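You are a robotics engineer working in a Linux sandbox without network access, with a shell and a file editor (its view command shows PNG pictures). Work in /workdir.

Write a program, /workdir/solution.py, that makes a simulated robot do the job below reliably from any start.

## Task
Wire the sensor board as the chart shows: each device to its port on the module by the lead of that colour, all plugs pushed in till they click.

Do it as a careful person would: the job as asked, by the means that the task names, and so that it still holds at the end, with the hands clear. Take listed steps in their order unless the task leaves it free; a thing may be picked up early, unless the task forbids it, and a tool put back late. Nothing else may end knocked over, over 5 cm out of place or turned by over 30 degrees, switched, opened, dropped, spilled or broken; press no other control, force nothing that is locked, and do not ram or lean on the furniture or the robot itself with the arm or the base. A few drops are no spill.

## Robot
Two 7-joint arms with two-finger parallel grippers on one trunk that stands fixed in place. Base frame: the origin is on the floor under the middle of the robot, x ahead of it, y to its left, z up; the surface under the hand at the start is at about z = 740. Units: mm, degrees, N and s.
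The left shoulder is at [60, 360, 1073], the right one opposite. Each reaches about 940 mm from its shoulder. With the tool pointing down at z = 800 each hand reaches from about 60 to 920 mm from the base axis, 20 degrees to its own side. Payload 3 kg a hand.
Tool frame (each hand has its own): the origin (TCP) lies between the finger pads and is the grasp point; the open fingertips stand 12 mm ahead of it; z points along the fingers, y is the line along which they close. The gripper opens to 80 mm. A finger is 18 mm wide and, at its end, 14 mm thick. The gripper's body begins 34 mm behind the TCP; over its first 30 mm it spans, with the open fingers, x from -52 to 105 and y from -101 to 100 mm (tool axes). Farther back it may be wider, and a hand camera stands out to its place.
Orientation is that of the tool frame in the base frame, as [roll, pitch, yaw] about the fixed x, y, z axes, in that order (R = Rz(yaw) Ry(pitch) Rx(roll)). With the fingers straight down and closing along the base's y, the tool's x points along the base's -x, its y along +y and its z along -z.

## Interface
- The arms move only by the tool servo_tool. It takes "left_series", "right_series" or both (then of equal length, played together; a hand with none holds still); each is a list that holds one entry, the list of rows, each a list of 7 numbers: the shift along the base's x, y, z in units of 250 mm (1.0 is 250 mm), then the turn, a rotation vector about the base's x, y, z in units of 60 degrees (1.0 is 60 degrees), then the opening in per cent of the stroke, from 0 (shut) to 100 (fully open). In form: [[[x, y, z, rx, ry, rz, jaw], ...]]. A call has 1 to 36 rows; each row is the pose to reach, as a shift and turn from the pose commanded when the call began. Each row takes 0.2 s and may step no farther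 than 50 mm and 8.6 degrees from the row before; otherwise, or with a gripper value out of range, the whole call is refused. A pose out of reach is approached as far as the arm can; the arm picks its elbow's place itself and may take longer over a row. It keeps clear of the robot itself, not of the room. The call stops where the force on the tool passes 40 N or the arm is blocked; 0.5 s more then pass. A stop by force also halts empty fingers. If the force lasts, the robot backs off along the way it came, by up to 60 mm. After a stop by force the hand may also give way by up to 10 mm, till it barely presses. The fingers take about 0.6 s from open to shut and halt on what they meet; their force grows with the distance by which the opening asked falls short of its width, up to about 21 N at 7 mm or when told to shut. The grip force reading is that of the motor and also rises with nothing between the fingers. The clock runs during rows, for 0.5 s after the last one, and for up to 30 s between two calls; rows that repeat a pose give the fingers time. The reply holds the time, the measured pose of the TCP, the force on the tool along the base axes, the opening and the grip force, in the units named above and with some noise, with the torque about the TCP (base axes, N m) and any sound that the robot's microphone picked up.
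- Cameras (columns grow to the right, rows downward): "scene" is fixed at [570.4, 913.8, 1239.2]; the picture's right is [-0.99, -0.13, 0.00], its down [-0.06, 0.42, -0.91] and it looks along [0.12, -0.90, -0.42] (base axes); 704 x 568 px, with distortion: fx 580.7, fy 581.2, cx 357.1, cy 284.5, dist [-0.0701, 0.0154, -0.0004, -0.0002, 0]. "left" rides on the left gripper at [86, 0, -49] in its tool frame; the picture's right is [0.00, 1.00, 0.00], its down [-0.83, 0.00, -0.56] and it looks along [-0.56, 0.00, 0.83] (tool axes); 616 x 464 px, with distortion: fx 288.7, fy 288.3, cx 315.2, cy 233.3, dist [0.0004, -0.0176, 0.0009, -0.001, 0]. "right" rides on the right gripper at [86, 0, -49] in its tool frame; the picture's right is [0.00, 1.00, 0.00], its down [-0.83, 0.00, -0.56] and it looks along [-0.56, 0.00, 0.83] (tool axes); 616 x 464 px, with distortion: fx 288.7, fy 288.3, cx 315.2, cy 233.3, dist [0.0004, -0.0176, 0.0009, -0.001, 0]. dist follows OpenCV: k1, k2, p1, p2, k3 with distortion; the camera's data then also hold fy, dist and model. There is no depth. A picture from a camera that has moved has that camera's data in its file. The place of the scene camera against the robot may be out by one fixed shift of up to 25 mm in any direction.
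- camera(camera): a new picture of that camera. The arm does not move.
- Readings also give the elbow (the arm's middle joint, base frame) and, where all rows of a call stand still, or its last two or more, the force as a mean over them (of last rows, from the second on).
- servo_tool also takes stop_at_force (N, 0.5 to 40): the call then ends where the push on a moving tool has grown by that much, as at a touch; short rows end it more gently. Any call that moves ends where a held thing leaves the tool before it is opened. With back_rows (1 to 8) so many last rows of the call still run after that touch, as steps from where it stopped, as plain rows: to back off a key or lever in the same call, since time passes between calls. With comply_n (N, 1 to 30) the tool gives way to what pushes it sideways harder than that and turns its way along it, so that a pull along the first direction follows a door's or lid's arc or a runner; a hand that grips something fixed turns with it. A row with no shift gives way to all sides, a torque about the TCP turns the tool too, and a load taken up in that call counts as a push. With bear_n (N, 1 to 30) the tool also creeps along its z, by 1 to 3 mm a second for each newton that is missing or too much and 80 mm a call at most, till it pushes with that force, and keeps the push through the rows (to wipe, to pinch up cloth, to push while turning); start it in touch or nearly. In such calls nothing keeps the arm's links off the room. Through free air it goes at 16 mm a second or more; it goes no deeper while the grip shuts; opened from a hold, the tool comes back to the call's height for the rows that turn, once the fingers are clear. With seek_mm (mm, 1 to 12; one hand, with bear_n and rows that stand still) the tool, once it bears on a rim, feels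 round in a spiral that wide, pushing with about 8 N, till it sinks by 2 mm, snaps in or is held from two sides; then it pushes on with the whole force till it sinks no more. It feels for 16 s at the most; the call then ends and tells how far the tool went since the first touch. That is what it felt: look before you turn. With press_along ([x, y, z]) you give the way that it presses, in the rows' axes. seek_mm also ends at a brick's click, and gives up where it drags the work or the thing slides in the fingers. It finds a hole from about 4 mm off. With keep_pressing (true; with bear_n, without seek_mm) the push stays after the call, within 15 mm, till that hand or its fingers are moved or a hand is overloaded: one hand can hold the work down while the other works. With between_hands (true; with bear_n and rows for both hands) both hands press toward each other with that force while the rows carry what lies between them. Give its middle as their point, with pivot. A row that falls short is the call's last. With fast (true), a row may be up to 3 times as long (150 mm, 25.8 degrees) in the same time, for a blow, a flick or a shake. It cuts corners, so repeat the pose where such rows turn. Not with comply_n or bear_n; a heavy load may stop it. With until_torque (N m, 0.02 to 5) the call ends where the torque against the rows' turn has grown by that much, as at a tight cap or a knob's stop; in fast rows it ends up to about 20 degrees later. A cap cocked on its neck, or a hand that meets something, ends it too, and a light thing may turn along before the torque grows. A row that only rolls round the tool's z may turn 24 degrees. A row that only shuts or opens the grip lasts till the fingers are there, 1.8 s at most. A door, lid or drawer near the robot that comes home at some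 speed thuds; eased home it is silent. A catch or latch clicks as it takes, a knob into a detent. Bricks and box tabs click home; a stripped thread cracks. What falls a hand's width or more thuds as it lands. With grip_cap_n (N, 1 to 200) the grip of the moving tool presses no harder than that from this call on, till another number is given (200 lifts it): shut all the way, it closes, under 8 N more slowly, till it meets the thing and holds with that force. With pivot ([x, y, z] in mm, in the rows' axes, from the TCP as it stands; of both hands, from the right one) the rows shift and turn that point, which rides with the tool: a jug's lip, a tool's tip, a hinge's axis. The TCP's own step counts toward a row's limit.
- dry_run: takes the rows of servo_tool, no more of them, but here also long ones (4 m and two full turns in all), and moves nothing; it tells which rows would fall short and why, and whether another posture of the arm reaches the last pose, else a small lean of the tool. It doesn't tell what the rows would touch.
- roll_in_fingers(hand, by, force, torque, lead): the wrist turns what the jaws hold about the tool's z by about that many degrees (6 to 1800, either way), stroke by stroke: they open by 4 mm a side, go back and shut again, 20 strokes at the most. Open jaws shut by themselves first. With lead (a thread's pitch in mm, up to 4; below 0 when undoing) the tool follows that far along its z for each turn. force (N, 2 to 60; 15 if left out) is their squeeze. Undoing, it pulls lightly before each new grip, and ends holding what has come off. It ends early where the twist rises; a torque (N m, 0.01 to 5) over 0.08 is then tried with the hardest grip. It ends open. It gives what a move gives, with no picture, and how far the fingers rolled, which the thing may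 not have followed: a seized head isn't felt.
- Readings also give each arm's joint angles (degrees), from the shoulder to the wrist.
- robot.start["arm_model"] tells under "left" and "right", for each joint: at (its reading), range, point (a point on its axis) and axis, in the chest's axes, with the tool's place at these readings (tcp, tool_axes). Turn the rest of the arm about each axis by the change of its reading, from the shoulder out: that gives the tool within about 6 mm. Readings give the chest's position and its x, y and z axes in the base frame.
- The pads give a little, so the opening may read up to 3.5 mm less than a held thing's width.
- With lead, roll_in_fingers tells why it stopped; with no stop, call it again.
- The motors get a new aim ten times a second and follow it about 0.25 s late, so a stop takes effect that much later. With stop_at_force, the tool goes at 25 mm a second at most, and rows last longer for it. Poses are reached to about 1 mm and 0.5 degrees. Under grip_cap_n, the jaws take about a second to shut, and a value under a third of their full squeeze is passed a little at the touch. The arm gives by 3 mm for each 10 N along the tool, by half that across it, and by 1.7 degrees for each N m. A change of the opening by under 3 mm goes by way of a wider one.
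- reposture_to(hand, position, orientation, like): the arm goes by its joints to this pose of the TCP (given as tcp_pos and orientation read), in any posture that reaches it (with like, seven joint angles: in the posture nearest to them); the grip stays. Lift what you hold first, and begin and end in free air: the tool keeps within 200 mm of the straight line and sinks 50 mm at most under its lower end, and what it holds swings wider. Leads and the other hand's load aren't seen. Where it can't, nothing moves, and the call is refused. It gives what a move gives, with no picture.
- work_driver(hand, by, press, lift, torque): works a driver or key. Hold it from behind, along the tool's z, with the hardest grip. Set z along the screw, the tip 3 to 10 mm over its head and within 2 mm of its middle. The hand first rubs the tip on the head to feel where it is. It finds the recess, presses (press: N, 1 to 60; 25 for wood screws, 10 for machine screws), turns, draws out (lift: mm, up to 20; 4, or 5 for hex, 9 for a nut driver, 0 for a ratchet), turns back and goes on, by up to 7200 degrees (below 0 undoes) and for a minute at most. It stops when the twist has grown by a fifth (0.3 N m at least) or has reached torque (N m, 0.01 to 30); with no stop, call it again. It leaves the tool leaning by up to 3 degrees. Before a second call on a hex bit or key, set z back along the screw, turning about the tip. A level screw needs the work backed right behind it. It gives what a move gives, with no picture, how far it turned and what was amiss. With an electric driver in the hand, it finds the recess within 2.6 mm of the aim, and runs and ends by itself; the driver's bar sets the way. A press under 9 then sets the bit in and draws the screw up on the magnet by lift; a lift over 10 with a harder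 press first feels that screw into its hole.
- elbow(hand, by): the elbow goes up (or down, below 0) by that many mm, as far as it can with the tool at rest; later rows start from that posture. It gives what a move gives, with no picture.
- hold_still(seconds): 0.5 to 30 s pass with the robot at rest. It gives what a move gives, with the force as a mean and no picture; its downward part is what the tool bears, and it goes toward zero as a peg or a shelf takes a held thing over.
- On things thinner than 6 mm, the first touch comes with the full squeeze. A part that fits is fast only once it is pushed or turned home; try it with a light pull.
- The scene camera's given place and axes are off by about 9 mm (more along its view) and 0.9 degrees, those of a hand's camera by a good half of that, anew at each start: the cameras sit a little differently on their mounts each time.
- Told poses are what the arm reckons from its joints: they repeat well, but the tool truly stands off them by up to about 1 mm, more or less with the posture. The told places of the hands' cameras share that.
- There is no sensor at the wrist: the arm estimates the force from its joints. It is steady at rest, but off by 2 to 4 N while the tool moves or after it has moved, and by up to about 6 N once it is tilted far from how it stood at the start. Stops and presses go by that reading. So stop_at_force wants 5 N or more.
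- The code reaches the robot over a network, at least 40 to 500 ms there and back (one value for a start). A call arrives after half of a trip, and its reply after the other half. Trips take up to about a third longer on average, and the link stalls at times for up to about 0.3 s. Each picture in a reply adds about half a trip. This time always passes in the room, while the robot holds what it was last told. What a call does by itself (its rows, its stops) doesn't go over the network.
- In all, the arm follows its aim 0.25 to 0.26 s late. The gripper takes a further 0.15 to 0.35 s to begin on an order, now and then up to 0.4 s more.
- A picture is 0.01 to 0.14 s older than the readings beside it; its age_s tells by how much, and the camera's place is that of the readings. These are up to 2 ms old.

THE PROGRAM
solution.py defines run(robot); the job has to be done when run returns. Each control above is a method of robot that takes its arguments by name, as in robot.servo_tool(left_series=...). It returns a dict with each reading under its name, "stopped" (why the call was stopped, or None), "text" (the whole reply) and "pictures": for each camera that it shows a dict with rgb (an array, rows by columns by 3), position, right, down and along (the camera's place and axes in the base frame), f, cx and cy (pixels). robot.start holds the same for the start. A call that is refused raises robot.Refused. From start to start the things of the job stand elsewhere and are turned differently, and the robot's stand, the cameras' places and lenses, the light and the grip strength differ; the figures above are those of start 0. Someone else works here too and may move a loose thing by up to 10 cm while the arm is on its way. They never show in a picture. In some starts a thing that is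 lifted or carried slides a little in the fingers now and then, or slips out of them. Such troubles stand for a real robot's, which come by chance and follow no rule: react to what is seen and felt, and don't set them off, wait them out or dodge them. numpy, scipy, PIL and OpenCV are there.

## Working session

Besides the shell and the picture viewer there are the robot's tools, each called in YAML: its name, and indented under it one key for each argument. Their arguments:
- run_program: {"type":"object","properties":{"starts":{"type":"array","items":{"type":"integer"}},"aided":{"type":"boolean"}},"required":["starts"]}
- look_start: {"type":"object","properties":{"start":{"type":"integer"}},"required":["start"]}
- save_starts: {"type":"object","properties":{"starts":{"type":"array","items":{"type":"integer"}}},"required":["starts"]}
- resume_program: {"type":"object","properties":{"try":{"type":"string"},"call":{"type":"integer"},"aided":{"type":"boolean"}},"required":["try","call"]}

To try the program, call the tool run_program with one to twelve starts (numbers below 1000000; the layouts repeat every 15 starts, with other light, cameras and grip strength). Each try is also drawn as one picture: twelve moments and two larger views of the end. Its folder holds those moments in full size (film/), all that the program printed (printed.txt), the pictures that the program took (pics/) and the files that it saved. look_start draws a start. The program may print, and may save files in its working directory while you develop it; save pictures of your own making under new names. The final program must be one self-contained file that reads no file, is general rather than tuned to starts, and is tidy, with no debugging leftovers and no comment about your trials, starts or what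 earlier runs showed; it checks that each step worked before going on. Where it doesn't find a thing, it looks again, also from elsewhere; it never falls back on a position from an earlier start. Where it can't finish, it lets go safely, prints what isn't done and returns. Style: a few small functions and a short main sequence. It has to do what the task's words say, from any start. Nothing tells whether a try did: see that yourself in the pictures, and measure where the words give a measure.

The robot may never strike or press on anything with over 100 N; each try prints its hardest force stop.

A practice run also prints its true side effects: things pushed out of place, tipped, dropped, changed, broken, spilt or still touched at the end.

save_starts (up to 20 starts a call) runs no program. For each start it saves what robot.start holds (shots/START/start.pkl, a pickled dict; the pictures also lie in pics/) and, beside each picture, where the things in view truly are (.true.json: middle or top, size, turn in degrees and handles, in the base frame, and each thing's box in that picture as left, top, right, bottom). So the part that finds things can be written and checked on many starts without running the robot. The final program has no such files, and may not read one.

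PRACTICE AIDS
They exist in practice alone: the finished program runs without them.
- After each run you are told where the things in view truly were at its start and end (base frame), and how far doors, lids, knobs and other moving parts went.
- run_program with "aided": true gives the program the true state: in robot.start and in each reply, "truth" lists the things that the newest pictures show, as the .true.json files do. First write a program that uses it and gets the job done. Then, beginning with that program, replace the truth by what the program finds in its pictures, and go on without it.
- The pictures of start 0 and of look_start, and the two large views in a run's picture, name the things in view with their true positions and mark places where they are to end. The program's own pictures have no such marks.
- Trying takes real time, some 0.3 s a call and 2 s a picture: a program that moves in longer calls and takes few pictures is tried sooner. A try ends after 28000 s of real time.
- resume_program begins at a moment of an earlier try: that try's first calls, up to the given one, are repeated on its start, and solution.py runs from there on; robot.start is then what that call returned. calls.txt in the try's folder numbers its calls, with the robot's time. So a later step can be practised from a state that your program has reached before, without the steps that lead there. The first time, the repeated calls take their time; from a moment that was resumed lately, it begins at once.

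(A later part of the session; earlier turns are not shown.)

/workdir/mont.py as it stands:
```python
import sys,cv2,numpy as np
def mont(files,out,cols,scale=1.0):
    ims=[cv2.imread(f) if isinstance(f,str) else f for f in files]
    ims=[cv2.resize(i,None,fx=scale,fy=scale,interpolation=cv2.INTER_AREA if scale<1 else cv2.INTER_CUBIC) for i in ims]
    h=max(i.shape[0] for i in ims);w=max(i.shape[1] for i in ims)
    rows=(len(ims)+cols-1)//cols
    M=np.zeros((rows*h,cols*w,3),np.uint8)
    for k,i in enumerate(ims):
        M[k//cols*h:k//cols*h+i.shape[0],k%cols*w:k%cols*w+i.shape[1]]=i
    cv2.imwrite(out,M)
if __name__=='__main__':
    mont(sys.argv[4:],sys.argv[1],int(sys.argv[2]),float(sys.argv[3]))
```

run_program:
  starts: [0,1,2,3,4,5,6,7]

```text
start 0: the program ran to its end; ended at 49 s after 33 calls; force stops 0; side effects: none; picture: runs/007_start0/film.png
truly, at the start (base frame, mm): yellow lead middle [762.0, 215.0, 743.0]; yellow plug middle [797.0, 444.0, 747.0], turned 158.0 degrees; yellow plug middle [708.0, -11.0, 747.0], turned 155.0 degrees; green lead middle [557.0, 108.0, 743.0]; green plug middle [560.0, 340.0, 747.0], turned 166.0 degrees; green plug middle [553.0, -124.0, 747.0], turned 165.0 degrees; purple lead middle [758.0, 74.0, 744.0]; purple plug middle [727.0, 304.0, 747.0], turned 13.0 degrees; purple plug middle [756.0, -158.0, 747.0], turned 179.0 degrees; orange lead middle [601.0, 20.0, 743.0]; orange plug middle [601.0, 252.0, 747.0], turned 155.0 degrees; orange plug middle [599.0, -213.0, 747.0], turned 167.0 degrees; black lead middle [647.0, 84.0, 743.0]; black plug middle [660.0, 316.0, 747.0], turned 164.0 degrees; black plug middle [633.0, -148.0, 747.0], turned 162.0 degrees
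truly, at the end (base frame, mm): yellow lead middle [762.0, 215.0, 743.0]; yellow plug middle [797.0, 444.0, 747.0], turned 158.0 degrees; yellow plug middle [708.0, -11.0, 747.0], turned 155.0 degrees; green lead middle [557.0, 108.0, 743.0]; green plug middle [560.0, 340.0, 747.0], turned 166.0 degrees; green plug middle [553.0, -124.0, 747.0], turned 165.0 degrees; purple lead middle [758.0, 74.0, 744.0]; purple plug middle [727.0, 304.0, 747.0], turned 13.0 degrees; purple plug middle [756.0, -158.0, 747.0], turned 179.0 degrees; orange lead middle [601.0, 20.0, 743.0]; orange plug middle [601.0, 252.0, 747.0], turned 155.0 degrees; orange plug middle [599.0, -213.0, 747.0], turned 167.0 degrees; black lead middle [647.0, 84.0, 743.0]; black plug middle [660.0, 316.0, 747.0], turned 164.0 degrees; black plug middle [633.0, -148.0, 747.0], turned 162.0 degrees; thumb nut middle [610.0, -495.0, 753.0], turned -90.0 degrees
r [600. -90. 930.] -> [599.7 -89.9 929.8] ae 0.2  2.3 F [2.4, -0.8, -0.5] gap 79.9 0.1 []
r [680. -90. 850.] -> [680.2 -90.2 850.2] ae 0.2  4.3 F [3.1, -2.1, 0.1] gap 79.9 0.0 []
r [670.   0. 860.] -> [670.3  -0.2 859.8] ae 0.4  6.9 F [2.6, -1.0, -0.6] gap 79.9 0.1 []
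r [ 670. -180.  860.] -> [ 669.7 -179.7  860. ] ae 0.3  10.4 F [1.2, -1.3, -1.0] gap 79.9 0.2 []
r [700. -90. 930.] -> [700.5 -89.5 930.8] ae 0.3  13.1 F [2.7, 0.0, 1.2] gap 79.9 0.0 []
r [ 600. -190. 1000.] -> [ 599.4 -189.6  999.8] ae 0.3  15.6 F [3.1, -1.3, -1.0] gap 79.9 0.1 []
right repose [590.  -90.1 859.9] 19.5 None [80.0, 39.9, -48.7, 136.9, 1.7, -17.4, -134.5]
r [ 585. -100.  960.] -> [ 584.9 -100.   960.2] ae 0.2  21.4 F [0.6, 0.1, -1.0] gap 79.9 0.1 []
r [ 585. -300.  960.] -> [ 585.  -300.3  959.8] ae 0.1  23.9 F [3.6, -1.2, -0.2] gap 79.9 0.0 []
l [600. 230. 930.] -> [599.5 230.8 930.2] ae 0.1  25.7 F [-0.1, -1.1, -0.8] gap 79.9 0.1 []
l [680. 230. 850.] -> [680.  229.8 849.6] ae 0.2  27.8 F [-0.8, 0.0, 1.4] gap 79.9 0.0 []
l [670. 140. 860.] -> [669.8 140.5 860.3] ae 0.2  30.4 F [2.1, 0.9, 0.9] gap 79.9 0.1 []
l [670. 320. 860.] -> [669.5 320.6 860.6] ae 0.2  34.0 F [-1.4, -0.2, -2.3] gap 79.9 0.1 []
l [700. 230. 930.] -> [699.4 230.7 929.6] ae 0.3  36.7 F [0.8, 2.4, -2.5] gap 79.9 0.2 []
l [ 760.  130. 1090.] -> [ 759.4  129.7 1090.6] ae 0.3  39.4 F [0.5, 0.6, 1.6] gap 79.9 0.0 []
l [ 600.  330. 1000.] -> [ 599.8  330.3 1001. ] ae 0.4  42.3 F [-0.4, 0.3, -2.4] gap 79.9 0.1 []
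left repose [589.4 230.  859.6] 46.1 None [55.2, 30.8, -38.6, 147.1, -1.5, -31.0, -151.2]
l [585. 260. 960.] -> [585.3 259.5 959.9] ae 0.3  48.1 F [0.0, -1.0, 0.4] gap 79.9 0.0 []

start 1: the program ran to its end; ended at 51 s after 33 calls; force stops 0; side effects: none; picture: runs/007_start1/film.png
truly, at the start (base frame, mm): yellow lead middle [740.0, 16.0, 743.0]; yellow plug middle [736.0, 248.0, 747.0], turned 156.0 degrees; yellow plug middle [742.0, -217.0, 747.0], turned 168.0 degrees; green lead middle [615.0, 198.0, 744.0]; green plug middle [672.0, 422.0, 747.0], turned 151.0 degrees; green plug middle [543.0, -23.0, 747.0], turned -180.0 degrees; purple lead middle [629.0, 122.0, 744.0]; purple plug middle [617.0, 353.0, 747.0], turned 5.0 degrees; purple plug middle [626.0, -111.0, 747.0], turned -179.0 degrees; orange lead middle [586.0, 23.0, 743.0]; orange plug middle [588.0, 254.0, 747.0], turned 141.0 degrees; orange plug middle [594.0, -210.0, 747.0], turned 163.0 degrees; black lead middle [698.0, 123.0, 743.0]; black plug middle [721.0, 355.0, 747.0], turned 162.0 degrees; black plug middle [674.0, -108.0, 747.0], turned 160.0 degrees
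truly, at the end (base frame, mm): yellow lead middle [740.0, 16.0, 743.0]; yellow plug middle [736.0, 248.0, 747.0], turned 156.0 degrees; yellow plug middle [742.0, -217.0, 747.0], turned 168.0 degrees; green lead middle [615.0, 198.0, 744.0]; green plug middle [672.0, 422.0, 747.0], turned 151.0 degrees; green plug middle [543.0, -23.0, 747.0], turned -180.0 degrees; purple lead middle [629.0, 122.0, 744.0]; purple plug middle [617.0, 353.0, 747.0], turned 5.0 degrees; purple plug middle [626.0, -111.0, 747.0], turned -179.0 degrees; orange lead middle [586.0, 23.0, 743.0]; orange plug middle [588.0, 254.0, 747.0], turned 141.0 degrees; orange plug middle [594.0, -210.0, 747.0], turned 163.0 degrees; black lead middle [698.0, 123.0, 743.0]; black plug middle [721.0, 355.0, 747.0], turned 162.0 degrees; black plug middle [674.0, -108.0, 747.0], turned 160.0 degrees; thumb nut middle [610.0, -495.0, 753.0], turned -90.0 degrees
r [600. -90. 930.] -> [599.2 -89.9 930.7] ae 0.4  1.7 F [0.9, 0.4, 1.5] gap 80.1 0.0 []
r [680. -90. 850.] -> [679.7 -89.6 850.5] ae 0.2  3.7 F [1.7, -1.3, 1.3] gap 80.1 0.0 []
r [670.   0. 860.] -> [669.    0.4 859.9] ae 0.2  6.4 F [1.2, -0.5, 0.3] gap 80.1 0.1 []
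r [ 670. -180.  860.] -> [ 669.5 -179.4  861. ] ae 0.6  9.9 F [2.7, 0.4, 1.3] gap 80.1 0.1 []
r [700. -90. 930.] -> [699.8 -90.1 930.1] ae 0.2  12.6 F [2.1, -0.5, 1.2] gap 80.1 0.0 []
r [ 600. -190. 1000.] -> [ 600.2 -189.   999.8] ae 0.1  15.9 F [0.3, -0.8, 1.1] gap 80.1 0.0 []
right repose [590.1 -90.4 859.8] 20.5 None [80.0, 39.8, -48.5, 136.9, 2.5, -17.0, -135.5]
r [ 585. -100.  960.] -> [ 584.5 -100.5  960.4] ae 0.1  22.5 F [1.2, -1.2, 0.3] gap 80.1 0.1 []
r [ 585. -300.  960.] -> [ 585.3 -299.7  960.7] ae 0.1  25.5 F [2.7, -1.2, 0.7] gap 80.1 0.0 []
l [600. 230. 930.] -> [599.9 229.9 930.2] ae 0.2  27.8 F [-0.6, -0.5, 0.1] gap 80.1 0.1 []
l [680. 230. 850.] -> [679.8 230.3 850.4] ae 0.3  29.8 F [0.0, 0.0, -0.1] gap 80.1 0.0 []
l [670. 140. 860.] -> [669.  140.4 860.2] ae 0.1  32.3 F [0.1, 0.4, -0.2] gap 80.1 0.0 []
l [670. 320. 860.] -> [669.4 321.  859.7] ae 0.4  36.0 F [-0.3, -1.0, -0.1] gap 80.1 0.0 []
l [700. 230. 930.] -> [699.8 230.9 929.8] ae 0.1  38.6 F [-0.6, -0.3, 0.8] gap 80.1 0.0 []
l [ 760.  130. 1090.] -> [ 759.6  130.3 1090.3] ae 0.1  41.4 F [0.2, -0.7, -0.2] gap 80.1 0.1 []
l [ 600.  330. 1000.] -> [599.2 330.2 999.8] ae 0.1  44.3 F [-0.2, -0.9, 0.2] gap 80.1 0.2 []
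left repose [590.1 229.7 859.6] 48.0 None [56.2, 31.2, -39.6, 147.0, -2.2, -30.7, -150.3]
l [585. 260. 960.] -> [584.5 260.4 960.7] ae 0.3  50.1 F [0.8, -0.3, -0.1] gap 80.1 0.2 []

start 2: the program ran to its end; ended at 41 s after 33 calls; force stops 0; side effects: none; picture: runs/007_start2/film.png
truly, at the start (base frame, mm): yellow lead middle [726.0, 205.0, 743.0]; yellow plug middle [753.0, 436.0, 747.0], turned 142.0 degrees; yellow plug middle [698.0, -26.0, 747.0], turned 162.0 degrees; green lead middle [556.0, 81.0, 743.0]; green plug middle [557.0, 313.0, 747.0], turned 166.0 degrees; green plug middle [553.0, -152.0, 747.0], turned 166.0 degrees; purple lead middle [613.0, 108.0, 743.0]; purple plug middle [605.0, 341.0, 747.0], turned 146.0 degrees; purple plug middle [617.0, -124.0, 747.0], turned 168.0 degrees; orange lead middle [575.0, -27.0, 743.0]; orange plug middle [573.0, 206.0, 747.0], turned 149.0 degrees; orange plug middle [567.0, -259.0, 747.0], turned 158.0 degrees; black lead middle [749.0, 70.0, 743.0]; black plug middle [754.0, 303.0, 747.0], turned 166.0 degrees; black plug middle [744.0, -162.0, 747.0], turned 164.0 degrees
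truly, at the end (base frame, mm): yellow lead middle [726.0, 205.0, 743.0]; yellow plug middle [753.0, 436.0, 747.0], turned 142.0 degrees; yellow plug middle [698.0, -26.0, 747.0], turned 162.0 degrees; green lead middle [556.0, 81.0, 743.0]; green plug middle [557.0, 313.0, 747.0], turned 166.0 degrees; green plug middle [553.0, -152.0, 747.0], turned 166.0 degrees; purple lead middle [613.0, 108.0, 743.0]; purple plug middle [605.0, 341.0, 747.0], turned 146.0 degrees; purple plug middle [617.0, -124.0, 747.0], turned 168.0 degrees; orange lead middle [575.0, -27.0, 743.0]; orange plug middle [573.0, 206.0, 747.0], turned 149.0 degrees; orange plug middle [567.0, -259.0, 747.0], turned 158.0 degrees; black lead middle [749.0, 70.0, 743.0]; black plug middle [754.0, 303.0, 747.0], turned 166.0 degrees; black plug middle [744.0, -162.0, 747.0], turned 164.0 degrees; thumb nut middle [610.0, -495.0, 753.0], turned -90.0 degrees
r [600. -90. 930.] -> [600.6 -89.9 929.8] ae 0.2  1.6 F [-0.4, -1.1, 0.5] gap 80.0 0.0 []
r [680. -90. 850.] -> [680.4 -89.9 850.1] ae 0.5  2.8 F [-2.3, 0.0, -0.9] gap 80.0 0.0 []
r [670.   0. 860.] -> [670.6  -0.3 860.2] ae 0.4  4.7 F [-0.2, -0.7, -0.4] gap 80.0 0.1 []
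r [ 670. -180.  860.] -> [ 670.1 -179.5  860.4] ae 0.2  7.5 F [0.2, 0.4, -0.5] gap 80.0 0.1 []
r [700. -90. 930.] -> [700.4 -89.6 930. ] ae 0.3  9.6 F [-0.5, -1.3, -1.6] gap 80.0 0.0 []
r [ 600. -190. 1000.] -> [ 600.3 -189.8 1000. ] ae 0.3  12.2 F [0.5, 0.5, -2.0] gap 80.0 0.1 []
right repose [589.7 -90.3 860.1] 16.6 None [79.5, 39.5, -46.9, 136.8, 7.6, -17.2, -140.1]
r [ 585. -100.  960.] -> [ 584.8 -100.2  960.3] ae 0.1  18.0 F [-0.5, -0.5, -0.3] gap 80.0 0.0 []
r [ 585. -300.  960.] -> [ 584.1 -299.8  960.3] ae 0.3  19.9 F [-1.5, -0.8, -0.7] gap 80.0 0.0 []
l [600. 230. 930.] -> [599.9 230.  929.2] ae 0.2  22.2 F [0.4, -0.6, -2.9] gap 80.0 0.1 []
l [680. 230. 850.] -> [679.9 231.1 850.9] ae 0.3  23.5 F [0.0, -1.1, -0.2] gap 80.0 0.1 []
l [670. 140. 860.] -> [670.  139.9 860.3] ae 0.4  25.4 F [-0.5, -1.4, -2.6] gap 80.0 0.0 []
l [670. 320. 860.] -> [669.6 320.9 860.3] ae 0.3  28.4 F [-0.6, 0.7, -2.6] gap 80.0 0.1 []
l [700. 230. 930.] -> [699.5 230.4 930. ] ae 0.3  30.4 F [-0.9, -0.5, -1.3] gap 80.0 0.1 []
l [ 760.  130. 1090.] -> [ 760.1  131.5 1089.9] ae 0.3  33.2 F [0.1, -0.6, -1.8] gap 80.0 0.1 []
l [ 600.  330. 1000.] -> [ 600.9  329.9 1000.4] ae 0.2  36.3 F [-0.7, -1.2, -1.6] gap 80.0 0.1 []
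left repose [590.4 229.3 860. ] 39.7 None [55.5, 30.9, -39.0, 146.9, -2.4, -30.6, -150.3]
l [585. 260. 960.] -> [585.2 259.7 959.7] ae 0.2  41.4 F [2.5, -2.6, -1.1] gap 80.0 0.1 []

start 3: the program ran to its end; ended at 41 s after 33 calls; force stops 0; side effects: none; picture: runs/007_start3/film.png
truly, at the start (base frame, mm): yellow lead middle [718.0, 119.0, 745.0]; yellow plug middle [749.0, 339.0, 747.0], turned -179.0 degrees; yellow plug middle [574.0, -31.0, 748.0], turned -77.0 degrees; green lead middle [549.0, 86.0, 743.0]; green plug middle [541.0, 318.0, 747.0], turned 168.0 degrees; green plug middle [556.0, -147.0, 747.0], turned 170.0 degrees; purple lead middle [639.0, 111.0, 743.0]; purple plug middle [640.0, 344.0, 747.0], turned 149.0 degrees; purple plug middle [636.0, -121.0, 747.0], turned 168.0 degrees; orange lead middle [595.0, 27.0, 743.0]; orange plug middle [591.0, 259.0, 747.0], turned 153.0 degrees; orange plug middle [598.0, -206.0, 747.0], turned 170.0 degrees; black lead middle [731.0, -33.0, 743.0]; black plug middle [723.0, 199.0, 747.0], turned 165.0 degrees; black plug middle [737.0, -266.0, 747.0], turned 165.0 degrees; thumb nut middle [610.0, -495.0, 753.0], turned -90.0 degrees
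truly, at the end (base frame, mm): yellow lead middle [718.0, 119.0, 745.0]; yellow plug middle [749.0, 339.0, 747.0], turned -179.0 degrees; yellow plug middle [574.0, -31.0, 748.0], turned -77.0 degrees; green lead middle [549.0, 86.0, 743.0]; green plug middle [541.0, 318.0, 747.0], turned 168.0 degrees; green plug middle [556.0, -147.0, 747.0], turned 170.0 degrees; purple lead middle [639.0, 111.0, 743.0]; purple plug middle [640.0, 344.0, 747.0], turned 149.0 degrees; purple plug middle [636.0, -121.0, 747.0], turned 168.0 degrees; orange lead middle [595.0, 27.0, 743.0]; orange plug middle [591.0, 259.0, 747.0], turned 153.0 degrees; orange plug middle [598.0, -206.0, 747.0], turned 170.0 degrees; black lead middle [731.0, -33.0, 743.0]; black plug middle [723.0, 199.0, 747.0], turned 165.0 degrees; black plug middle [737.0, -266.0, 747.0], turned 165.0 degrees; thumb nut middle [610.0, -495.0, 753.0], turned -90.0 degrees
r [600. -90. 930.] -> [599.6 -89.7 929.8] ae 0.3  1.6 F [-0.9, -1.3, -1.3] gap 79.9 0.2 []
r [680. -90. 850.] -> [680. -90. 851.] ae 0.2  3.1 F [-1.4, 0.2, -3.5] gap 79.9 0.2 []
r [670.   0. 860.] -> [669.2   0.  860.5] ae 0.2  5.1 F [-0.6, 0.0, -0.3] gap 79.9 0.1 []
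r [ 670. -180.  860.] -> [ 669.8 -180.2  860.4] ae 0.3  8.3 F [-0.8, -1.3, -2.5] gap 79.9 0.1 []
r [700. -90. 930.] -> [699.4 -90.  931.1] ae 0.2  10.6 F [-3.3, -2.2, -1.0] gap 79.9 0.0 []
r [ 600. -190. 1000.] -> [ 600.  -191.2  998.8] ae 0.2  12.6 F [0.0, -1.2, -0.3] gap 79.9 0.0 []
right repose [590.1 -90.2 860.2] 16.3 None [78.7, 38.9, -46.3, 136.8, 7.4, -17.1, -140.8]
r [ 585. -100.  960.] -> [ 584.7 -100.6  959.9] ae 0.1  17.9 F [-0.8, -1.0, -2.4] gap 79.9 0.0 []
r [ 585. -300.  960.] -> [ 584.7 -300.2  960.3] ae 0.3  19.7 F [-0.8, -0.2, -2.9] gap 79.9 0.1 []
l [600. 230. 930.] -> [600.6 229.7 929.6] ae 0.4  21.8 F [-1.4, 2.1, -2.2] gap 79.9 0.0 []
l [680. 230. 850.] -> [680.  230.2 850.2] ae 0.3  23.4 F [-0.3, 2.0, -2.1] gap 79.9 0.1 []
l [670. 140. 860.] -> [669.6 139.2 860. ] ae 0.4  25.4 F [1.1, 1.8, 0.7] gap 79.9 0.0 []
l [670. 320. 860.] -> [669.8 319.7 860.6] ae 0.6  28.4 F [0.7, 2.1, 0.5] gap 79.9 0.0 []
l [700. 230. 930.] -> [699.8 229.6 929.8] ae 0.2  30.8 F [0.0, 0.9, 1.8] gap 79.9 0.2 []
l [ 760.  130. 1090.] -> [ 759.5  129.5 1089.4] ae 0.3  33.0 F [0.9, 2.0, -2.3] gap 79.9 0.0 []
l [ 600.  330. 1000.] -> [ 599.5  330.1 1000.8] ae 0.4  35.5 F [-0.6, 1.0, 0.8] gap 79.9 0.0 []
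left repose [589.9 229.6 860. ] 39.0 None [55.6, 31.0, -38.9, 147.0, -1.6, -31.0, -151.1]
l [585. 260. 960.] -> [584.4 259.9 959.9] ae 0.4  40.6 F [2.4, 2.3, -0.7] gap 79.9 0.0 []

start 4: the program ran to its end; ended at 40 s after 33 calls; force stops 0; side effects: none; picture: runs/007_start4/film.png
truly, at the start (base frame, mm): yellow lead middle [743.0, 58.0, 743.0]; yellow plug middle [754.0, 290.0, 747.0], turned 152.0 degrees; yellow plug middle [731.0, -175.0, 747.0], turned 165.0 degrees; green lead middle [545.0, 85.0, 743.0]; green plug middle [549.0, 317.0, 747.0], turned 166.0 degrees; green plug middle [539.0, -148.0, 747.0], turned 165.0 degrees; purple lead middle [637.0, 135.0, 743.0]; purple plug middle [653.0, 367.0, 747.0], turned 147.0 degrees; purple plug middle [619.0, -97.0, 747.0], turned 161.0 degrees; orange lead middle [639.0, -82.0, 743.0]; orange plug middle [657.0, 150.0, 747.0], turned 140.0 degrees; orange plug middle [630.0, -314.0, 747.0], turned 161.0 degrees; black lead middle [672.0, 21.0, 743.0]; black plug middle [671.0, 254.0, 747.0], turned 167.0 degrees; black plug middle [672.0, -211.0, 747.0], turned 166.0 degrees
truly, at the end (base frame, mm): yellow lead middle [743.0, 58.0, 743.0]; yellow plug middle [754.0, 290.0, 747.0], turned 152.0 degrees; yellow plug middle [731.0, -175.0, 747.0], turned 165.0 degrees; green lead middle [545.0, 85.0, 743.0]; green plug middle [549.0, 317.0, 747.0], turned 166.0 degrees; green plug middle [539.0, -148.0, 747.0], turned 165.0 degrees; purple lead middle [637.0, 135.0, 743.0]; purple plug middle [653.0, 367.0, 747.0], turned 147.0 degrees; purple plug middle [619.0, -97.0, 747.0], turned 161.0 degrees; orange lead middle [639.0, -82.0, 743.0]; orange plug middle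 [657.0, 150.0, 747.0], turned 140.0 degrees; orange plug middle [630.0, -314.0, 747.0], turned 161.0 degrees; black lead middle [672.0, 21.0, 743.0]; black plug middle [671.0, 254.0, 747.0], turned 167.0 degrees; black plug middle [672.0, -211.0, 747.0], turned 166.0 degrees; thumb nut middle [610.0, -495.0, 753.0], turned -90.0 degrees
r [600. -90. 930.] -> [599.6 -89.7 930.4] ae 0.1  1.4 F [-1.4, 0.5, -0.4] gap 80.0 0.0 []
r [680. -90. 850.] -> [679.8 -89.9 850.8] ae 0.4  2.8 F [-1.6, 0.5, -1.3] gap 80.0 0.1 []
r [670.   0. 860.] -> [669.6   0.1 859.6] ae 0.2  4.8 F [1.4, -0.5, -2.2] gap 80.0 0.1 []
r [ 670. -180.  860.] -> [ 670.  -179.9  859.5] ae 0.1  7.9 F [-1.0, 2.1, -1.5] gap 80.0 0.0 []
r [700. -90. 930.] -> [700.3 -90.6 930.5] ae 0.5  10.1 F [0.0, -1.5, -3.0] gap 80.0 0.1 []
r [ 600. -190. 1000.] -> [ 599.5 -189.9  999.2] ae 0.1  12.1 F [-1.7, 0.1, -0.5] gap 80.0 0.0 []
right repose [590.3 -90.5 859.6] 15.8 None [79.8, 39.8, -47.9, 136.8, 4.7, -17.1, -137.3]
r [ 585. -100.  960.] -> [ 584.7 -100.5  959.7] ae 0.3  17.2 F [-0.4, 1.9, -3.0] gap 80.0 0.0 []
r [ 585. -300.  960.] -> [ 584.7 -301.1  960.2] ae 0.2  19.1 F [0.1, 2.8, -2.1] gap 80.0 0.0 []
l [600. 230. 930.] -> [599.8 230.1 930. ] ae 0.1  21.1 F [-0.2, -0.2, 0.9] gap 80.0 0.0 []
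l [680. 230. 850.] -> [679.6 230.8 849.6] ae 0.3  22.7 F [0.5, 0.8, -0.7] gap 80.0 0.1 []
l [670. 140. 860.] -> [669.9 139.9 860.9] ae 0.4  24.6 F [1.4, 0.5, 0.1] gap 80.0 0.0 []
l [670. 320. 860.] -> [669.5 320.1 860.2] ae 0.2  27.7 F [0.2, -0.4, -0.5] gap 80.0 0.1 []
l [700. 230. 930.] -> [699.5 229.9 930.5] ae 0.3  29.9 F [1.4, -0.2, -0.3] gap 80.0 0.0 []
l [ 760.  130. 1090.] -> [ 759.5  129.7 1090.1] ae 0.2  32.3 F [-0.2, 1.0, -0.3] gap 80.0 0.0 []
l [ 600.  330. 1000.] -> [599.2 330.9 999.7] ae 0.2  34.7 F [1.8, 0.4, -0.3] gap 80.0 0.0 []
left repose [589.9 229.3 860.4] 38.2 None [55.8, 30.8, -38.9, 147.0, -1.1, -30.6, -151.4]
l [585. 260. 960.] -> [585.  259.6 960. ] ae 0.4  39.8 F [0.0, 0.7, 0.4] gap 80.0 0.0 []

start 5: the program ran to its end; ended at 40 s after 33 calls; force stops 0; side effects: none; picture: runs/007_start5/film.png
truly, at the start (base frame, mm): yellow lead middle [709.0, 5.0, 743.0]; yellow plug middle [710.0, 237.0, 747.0], turned 155.0 degrees; yellow plug middle [706.0, -228.0, 747.0], turned 167.0 degrees; green lead middle [674.0, 122.0, 743.0]; green plug middle [666.0, 354.0, 747.0], turned 169.0 degrees; green plug middle [681.0, -111.0, 747.0], turned 168.0 degrees; purple lead middle [742.0, 112.0, 743.0]; purple plug middle [724.0, 344.0, 747.0], turned 160.0 degrees; purple plug middle [759.0, -120.0, 747.0], turned 172.0 degrees; orange lead middle [600.0, 30.0, 743.0]; orange plug middle [596.0, 262.0, 747.0], turned 156.0 degrees; orange plug middle [602.0, -203.0, 747.0], turned 168.0 degrees; black lead middle [649.0, 28.0, 743.0]; black plug middle [661.0, 260.0, 747.0], turned 164.0 degrees; black plug middle [636.0, -205.0, 747.0], turned 163.0 degrees
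truly, at the end (base frame, mm): yellow lead middle [709.0, 5.0, 743.0]; yellow plug middle [710.0, 237.0, 747.0], turned 155.0 degrees; yellow plug middle [706.0, -228.0, 747.0], turned 167.0 degrees; green lead middle [674.0, 122.0, 743.0]; green plug middle [666.0, 354.0, 747.0], turned 169.0 degrees; green plug middle [681.0, -111.0, 747.0], turned 168.0 degrees; purple lead middle [742.0, 112.0, 743.0]; purple plug middle [724.0, 344.0, 747.0], turned 160.0 degrees; purple plug middle [759.0, -120.0, 747.0], turned 172.0 degrees; orange lead middle [600.0, 30.0, 743.0]; orange plug middle [596.0, 262.0, 747.0], turned 156.0 degrees; orange plug middle [602.0, -203.0, 747.0], turned 168.0 degrees; black lead middle [649.0, 28.0, 743.0]; black plug middle [661.0, 260.0, 747.0], turned 164.0 degrees; black plug middle [636.0, -205.0, 747.0], turned 163.0 degrees; thumb nut middle [610.0, -495.0, 753.0], turned -90.0 degrees
r [600. -90. 930.] -> [600.2 -89.5 929.8] ae 0.4  1.7 F [-0.8, -1.0, 3.0] gap 80.0 0.1 []
r [680. -90. 850.] -> [680.  -89.9 850.1] ae 0.3  3.3 F [-0.5, -1.2, 2.3] gap 80.0 0.0 []
r [670.   0. 860.] -> [670.2   0.6 859.6] ae 0.4  5.3 F [-1.9, -0.4, 0.7] gap 80.0 0.1 []
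r [ 670. -180.  860.] -> [ 669.6 -180.   860. ] ae 0.2  8.4 F [-1.2, 0.3, 0.4] gap 80.0 0.0 []
r [700. -90. 930.] -> [700.2 -90.4 929.5] ae 0.2  10.6 F [-0.3, -1.5, 1.1] gap 80.0 0.0 []
r [ 600. -190. 1000.] -> [ 599.6 -189.2  999. ] ae 0.4  12.5 F [-0.6, 0.9, 0.2] gap 80.0 0.0 []
right repose [590.1 -90.  860.3] 16.2 None [79.2, 39.2, -47.3, 136.9, 5.0, -17.3, -138.3]
r [ 585. -100.  960.] -> [ 585.2 -100.   960.1] ae 0.1  17.7 F [-0.2, 0.3, 2.3] gap 80.0 0.0 []
r [ 585. -300.  960.] -> [ 583.8 -299.7  960. ] ae 0.4  19.4 F [-1.6, 1.4, 3.6] gap 80.0 0.1 []
l [600. 230. 930.] -> [599.4 230.3 929.8] ae 0.1  21.2 F [-0.3, 1.0, 0.6] gap 80.0 0.1 []
l [680. 230. 850.] -> [679.6 230.6 849.3] ae 0.1  22.8 F [-1.3, 0.1, -0.9] gap 80.0 0.1 []
l [670. 140. 860.] -> [669.7 140.8 860.1] ae 0.1  24.7 F [0.1, 1.3, -0.6] gap 80.0 0.1 []
l [670. 320. 860.] -> [670.2 319.9 860.6] ae 0.2  27.7 F [0.3, -1.0, -0.1] gap 80.0 0.0 []
l [700. 230. 930.] -> [699.7 230.4 930.2] ae 0.2  29.8 F [1.3, 1.8, -1.8] gap 80.0 0.1 []
l [ 760.  130. 1090.] -> [ 759.9  129.8 1090.3] ae 0.2  32.1 F [-1.9, 1.2, -0.4] gap 80.0 0.0 []
l [ 600.  330. 1000.] -> [ 599.5  330.1 1000.8] ae 0.3  34.5 F [1.8, -1.6, -0.3] gap 80.0 0.0 []
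left repose [590.2 230.1 859.9] 37.9 None [54.8, 30.6, -38.1, 147.0, -0.8, -30.8, -151.9]
l [585. 260. 960.] -> [584.8 259.5 959.6] ae 0.4  39.5 F [0.1, -0.4, -1.9] gap 80.0 0.1 []

start 6: the program ran to its end; ended at 47 s after 33 calls; force stops 0; side effects: none; picture: runs/007_start6/film.png
truly, at the start (base frame, mm): yellow lead middle [716.0, 38.0, 743.0]; yellow plug middle [714.0, 271.0, 747.0], turned 147.0 degrees; yellow plug middle [726.0, -194.0, 747.0], turned 165.0 degrees; green lead middle [601.0, 160.0, 745.0]; green plug middle [576.0, 382.0, 747.0], turned 177.0 degrees; green plug middle [735.0, -5.0, 751.0], turned 55.0 degrees; purple lead middle [740.0, 153.0, 750.0]; purple plug middle [716.0, 384.0, 747.0], turned 5.0 degrees; purple plug middle [719.0, -74.0, 750.0], turned 172.0 degrees; orange lead middle [585.0, 26.0, 744.0]; orange plug middle [660.0, 242.0, 747.0], turned 140.0 degrees; orange plug middle [566.0, -203.0, 747.0], turned 175.0 degrees; black lead middle [736.0, -51.0, 744.0]; black plug middle [725.0, 181.0, 747.0], turned 177.0 degrees; black plug middle [757.0, -283.0, 747.0], turned 2.0 degrees
truly, at the end (base frame, mm): yellow lead middle [716.0, 38.0, 743.0]; yellow plug middle [714.0, 271.0, 747.0], turned 147.0 degrees; yellow plug middle [726.0, -194.0, 747.0], turned 165.0 degrees; green lead middle [601.0, 160.0, 745.0]; green plug middle [576.0, 382.0, 747.0], turned 177.0 degrees; green plug middle [735.0, -5.0, 751.0], turned 55.0 degrees; purple lead middle [740.0, 153.0, 750.0]; purple plug middle [716.0, 384.0, 747.0], turned 5.0 degrees; purple plug middle [719.0, -74.0, 750.0], turned 172.0 degrees; orange lead middle [585.0, 26.0, 744.0]; orange plug middle [660.0,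 242.0, 747.0], turned 140.0 degrees; orange plug middle [566.0, -203.0, 747.0], turned 175.0 degrees; black lead middle [736.0, -51.0, 744.0]; black plug middle [725.0, 181.0, 747.0], turned 177.0 degrees; black plug middle [757.0, -283.0, 747.0], turned 2.0 degrees; thumb nut middle [610.0, -495.0, 753.0], turned -90.0 degrees
r [600. -90. 930.] -> [598.8 -89.8 930.3] ae 0.2  1.6 F [-1.4, -0.3, 1.1] gap 79.9 0.0 []
r [680. -90. 850.] -> [679.8 -89.9 850.1] ae 0.2  3.4 F [0.4, -0.6, 0.9] gap 79.9 0.0 []
r [670.   0. 860.] -> [669.8   1.2 860.5] ae 0.1  5.9 F [0.4, 0.0, -0.7] gap 79.9 0.0 []
r [ 670. -180.  860.] -> [ 670.1 -179.6  860.8] ae 0.1  10.0 F [0.1, 0.1, 0.4] gap 79.9 0.0 []
r [700. -90. 930.] -> [700.  -90.4 930.1] ae 0.2  13.3 F [-1.7, -0.1, -0.8] gap 79.9 0.0 []
r [ 600. -190. 1000.] -> [ 601.1 -189.7  999.6] ae 0.1  16.4 F [-1.0, 0.1, -0.8] gap 79.9 0.0 []
right repose [589.9 -88.5 860.3] 20.1 None [79.3, 39.3, -46.6, 136.7, 7.9, -17.2, -140.3]
r [ 585. -100.  960.] -> [ 585.1 -100.1  960.3] ae 0.3  21.8 F [-0.1, 0.1, 0.1] gap 79.9 0.1 []
r [ 585. -300.  960.] -> [ 585.8 -299.9  960. ] ae 0.1  24.1 F [0.2, 0.9, 0.0] gap 79.9 0.0 []
l [600. 230. 930.] -> [599.5 229.6 929.9] ae 0.5  25.8 F [-0.4, -2.2, 1.0] gap 79.9 0.1 []
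l [680. 230. 850.] -> [679.6 230.3 850.3] ae 0.2  27.5 F [-1.2, -1.9, 2.1] gap 79.9 0.1 []
l [670. 140. 860.] -> [669.7 139.7 859.8] ae 0.2  30.0 F [-0.5, -0.5, 0.4] gap 79.9 0.0 []
l [670. 320. 860.] -> [669.9 319.9 860.4] ae 0.4  33.3 F [-1.0, -2.8, 0.1] gap 79.9 0.0 []
l [700. 230. 930.] -> [699.7 229.9 929.7] ae 0.3  35.8 F [0.1, 1.2, -0.1] gap 79.9 0.1 []
l [ 760.  130. 1090.] -> [ 760.   129.7 1090. ] ae 0.2  38.5 F [-2.5, -1.6, 1.2] gap 79.9 0.1 []
l [ 600.  330. 1000.] -> [598.8 329.9 999.9] ae 0.2  41.2 F [0.7, -2.2, 0.7] gap 79.9 0.1 []
left repose [590.4 230.4 860.2] 44.9 None [55.7, 30.9, -38.9, 147.0, -1.2, -30.8, -151.1]
l [585. 260. 960.] -> [584.3 260.  960.2] ae 0.2  46.7 F [-1.9, -2.6, 1.7] gap 79.9 0.0 []

start 7: the program ran to its end; ended at 42 s after 33 calls; force stops 0; side effects: none; picture: runs/007_start7/film.png
truly, at the start (base frame, mm): yellow lead middle [714.0, 158.0, 743.0]; yellow plug middle [681.0, 388.0, 747.0], turned 163.0 degrees; yellow plug middle [746.0, -72.0, 747.0], turned 176.0 degrees; green lead middle [573.0, 137.0, 743.0]; green plug middle [594.0, 368.0, 747.0], turned 162.0 degrees; green plug middle [550.0, -95.0, 747.0], turned 160.0 degrees; purple lead middle [639.0, 134.0, 743.0]; purple plug middle [633.0, 367.0, 747.0], turned 157.0 degrees; purple plug middle [643.0, -98.0, 747.0], turned 169.0 degrees; orange lead middle [599.0, -62.0, 743.0]; orange plug middle [609.0, 171.0, 747.0], turned 153.0 degrees; orange plug middle [587.0, -294.0, 747.0], turned 165.0 degrees; black lead middle [763.0, -33.0, 743.0]; black plug middle [750.0, 199.0, 747.0], turned 170.0 degrees; black plug middle [775.0, -265.0, 747.0], turned 169.0 degrees; thumb nut middle [610.0, -495.0, 753.0], turned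 -90.0 degrees
truly, at the end (base frame, mm): yellow lead middle [714.0, 158.0, 743.0]; yellow plug middle [681.0, 388.0, 747.0], turned 163.0 degrees; yellow plug middle [746.0, -72.0, 747.0], turned 176.0 degrees; green lead middle [573.0, 137.0, 743.0]; green plug middle [594.0, 368.0, 747.0], turned 162.0 degrees; green plug middle [550.0, -95.0, 747.0], turned 160.0 degrees; purple lead middle [639.0, 134.0, 743.0]; purple plug middle [633.0, 367.0, 747.0], turned 157.0 degrees; purple plug middle [643.0, -98.0, 747.0], turned 169.0 degrees; orange lead middle [599.0, -62.0, 743.0]; orange plug middle [609.0, 171.0, 747.0], turned 153.0 degrees; orange plug middle [587.0, -294.0, 747.0], turned 165.0 degrees; black lead middle [763.0, -33.0, 743.0]; black plug middle [750.0, 199.0, 747.0], turned 170.0 degrees; black plug middle [775.0, -265.0, 747.0], turned 169.0 degrees; thumb nut middle [610.0, -495.0, 753.0], turned -90.0 degrees
r [600. -90. 930.] -> [599.5 -89.6 930.5] ae 0.3  1.6 F [-1.3, -0.9, 0.1] gap 79.9 0.1 []
r [680. -90. 850.] -> [680.4 -89.3 850.1] ae 0.3  3.1 F [-1.8, -1.1, 0.9] gap 79.9 0.2 []
r [670.   0. 860.] -> [670.2  -0.9 860.1] ae 0.1  5.9 F [-1.9, 0.9, 0.1] gap 79.9 0.0 []
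r [ 670. -180.  860.] -> [ 669.5 -179.8  859.6] ae 0.5  8.9 F [-1.0, 0.3, -0.6] gap 79.9 0.0 []
r [700. -90. 930.] -> [700.5 -89.9 929.4] ae 0.1  11.2 F [-0.2, -1.0, -0.7] gap 79.9 0.2 []
r [ 600. -190. 1000.] -> [ 600.7 -189.5  999.4] ae 0.0  13.9 F [0.0, -0.3, -1.3] gap 79.9 0.0 []
right repose [590.4 -90.8 860.1] 18.3 None [79.2, 39.2, -47.4, 136.9, 4.8, -17.1, -137.9]
r [ 585. -100.  960.] -> [ 584.8 -100.6  959.9] ae 0.2  19.7 F [-1.7, -1.0, -1.6] gap 79.9 0.1 []
r [ 585. -300.  960.] -> [ 584.9 -300.3  960.2] ae 0.3  21.5 F [-0.9, -0.4, 0.9] gap 79.9 0.2 []
l [600. 230. 930.] -> [599.7 229.9 930.9] ae 0.4  23.3 F [-2.1, 0.0, 0.1] gap 79.9 0.0 []
l [680. 230. 850.] -> [679.1 230.  849.7] ae 0.1  24.8 F [-1.5, -1.0, 1.2] gap 79.9 0.0 []
l [670. 140. 860.] -> [669.8 141.2 860. ] ae 0.3  26.8 F [-1.8, 0.1, -0.8] gap 79.9 0.0 []
l [670. 320. 860.] -> [670.  320.5 860.4] ae 0.2  29.8 F [-1.9, -0.9, 0.8] gap 79.9 0.0 []
l [700. 230. 930.] -> [699.4 230.1 930. ] ae 0.1  32.1 F [-0.3, 0.7, 0.5] gap 79.9 0.1 []
l [ 760.  130. 1090.] -> [ 759.3  130.2 1089.8] ae 0.4  34.3 F [-2.8, 0.6, -0.4] gap 79.9 0.0 []
l [ 600.  330. 1000.] -> [ 599.7  330.1 1000.1] ae 0.4  36.6 F [-0.2, 0.0, 0.1] gap 79.9 0.1 []
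left repose [590.1 230.2 859.6] 40.1 None [55.9, 31.0, -39.1, 147.0, -1.2, -30.6, -151.1]
l [585. 260. 960.] -> [584.8 260.3 959.8] ae 0.3  41.7 F [-2.2, -1.2, 0.3] gap 79.9 0.0 []
```

```bash
cd /workdir; cat > /tmp/t.py <<'E'
import sys,pickle;sys.path.insert(0,'/workdir')
from mont import mont
L=pickle.load(open('/workdir/runs/007_start6/log.pkl','rb'))
print([(t,c) for t,c,r in L])
mont([r['pictures'][c]['rgb'][...,::-1] for t,c,r in [L[i] for i in (0,2,4,5,6,7,12,13,14)]],'/workdir/v/a.png',3,.85)
E
python3 /tmp/t.py
```

```text
[('cal0', 'right'), ('cal1', 'right'), ('cal2', 'right'), ('cal3', 'right'), ('cal4', 'right'), ('cal5', 'right'), ('home', 'right'), ('cal0', 'left'), ('cal1', 'left'), ('cal2', 'left'), ('cal3', 'left'), ('cal4', 'left'), ('chart', 'left'), ('cal5', 'left'), ('home', 'left')]
```

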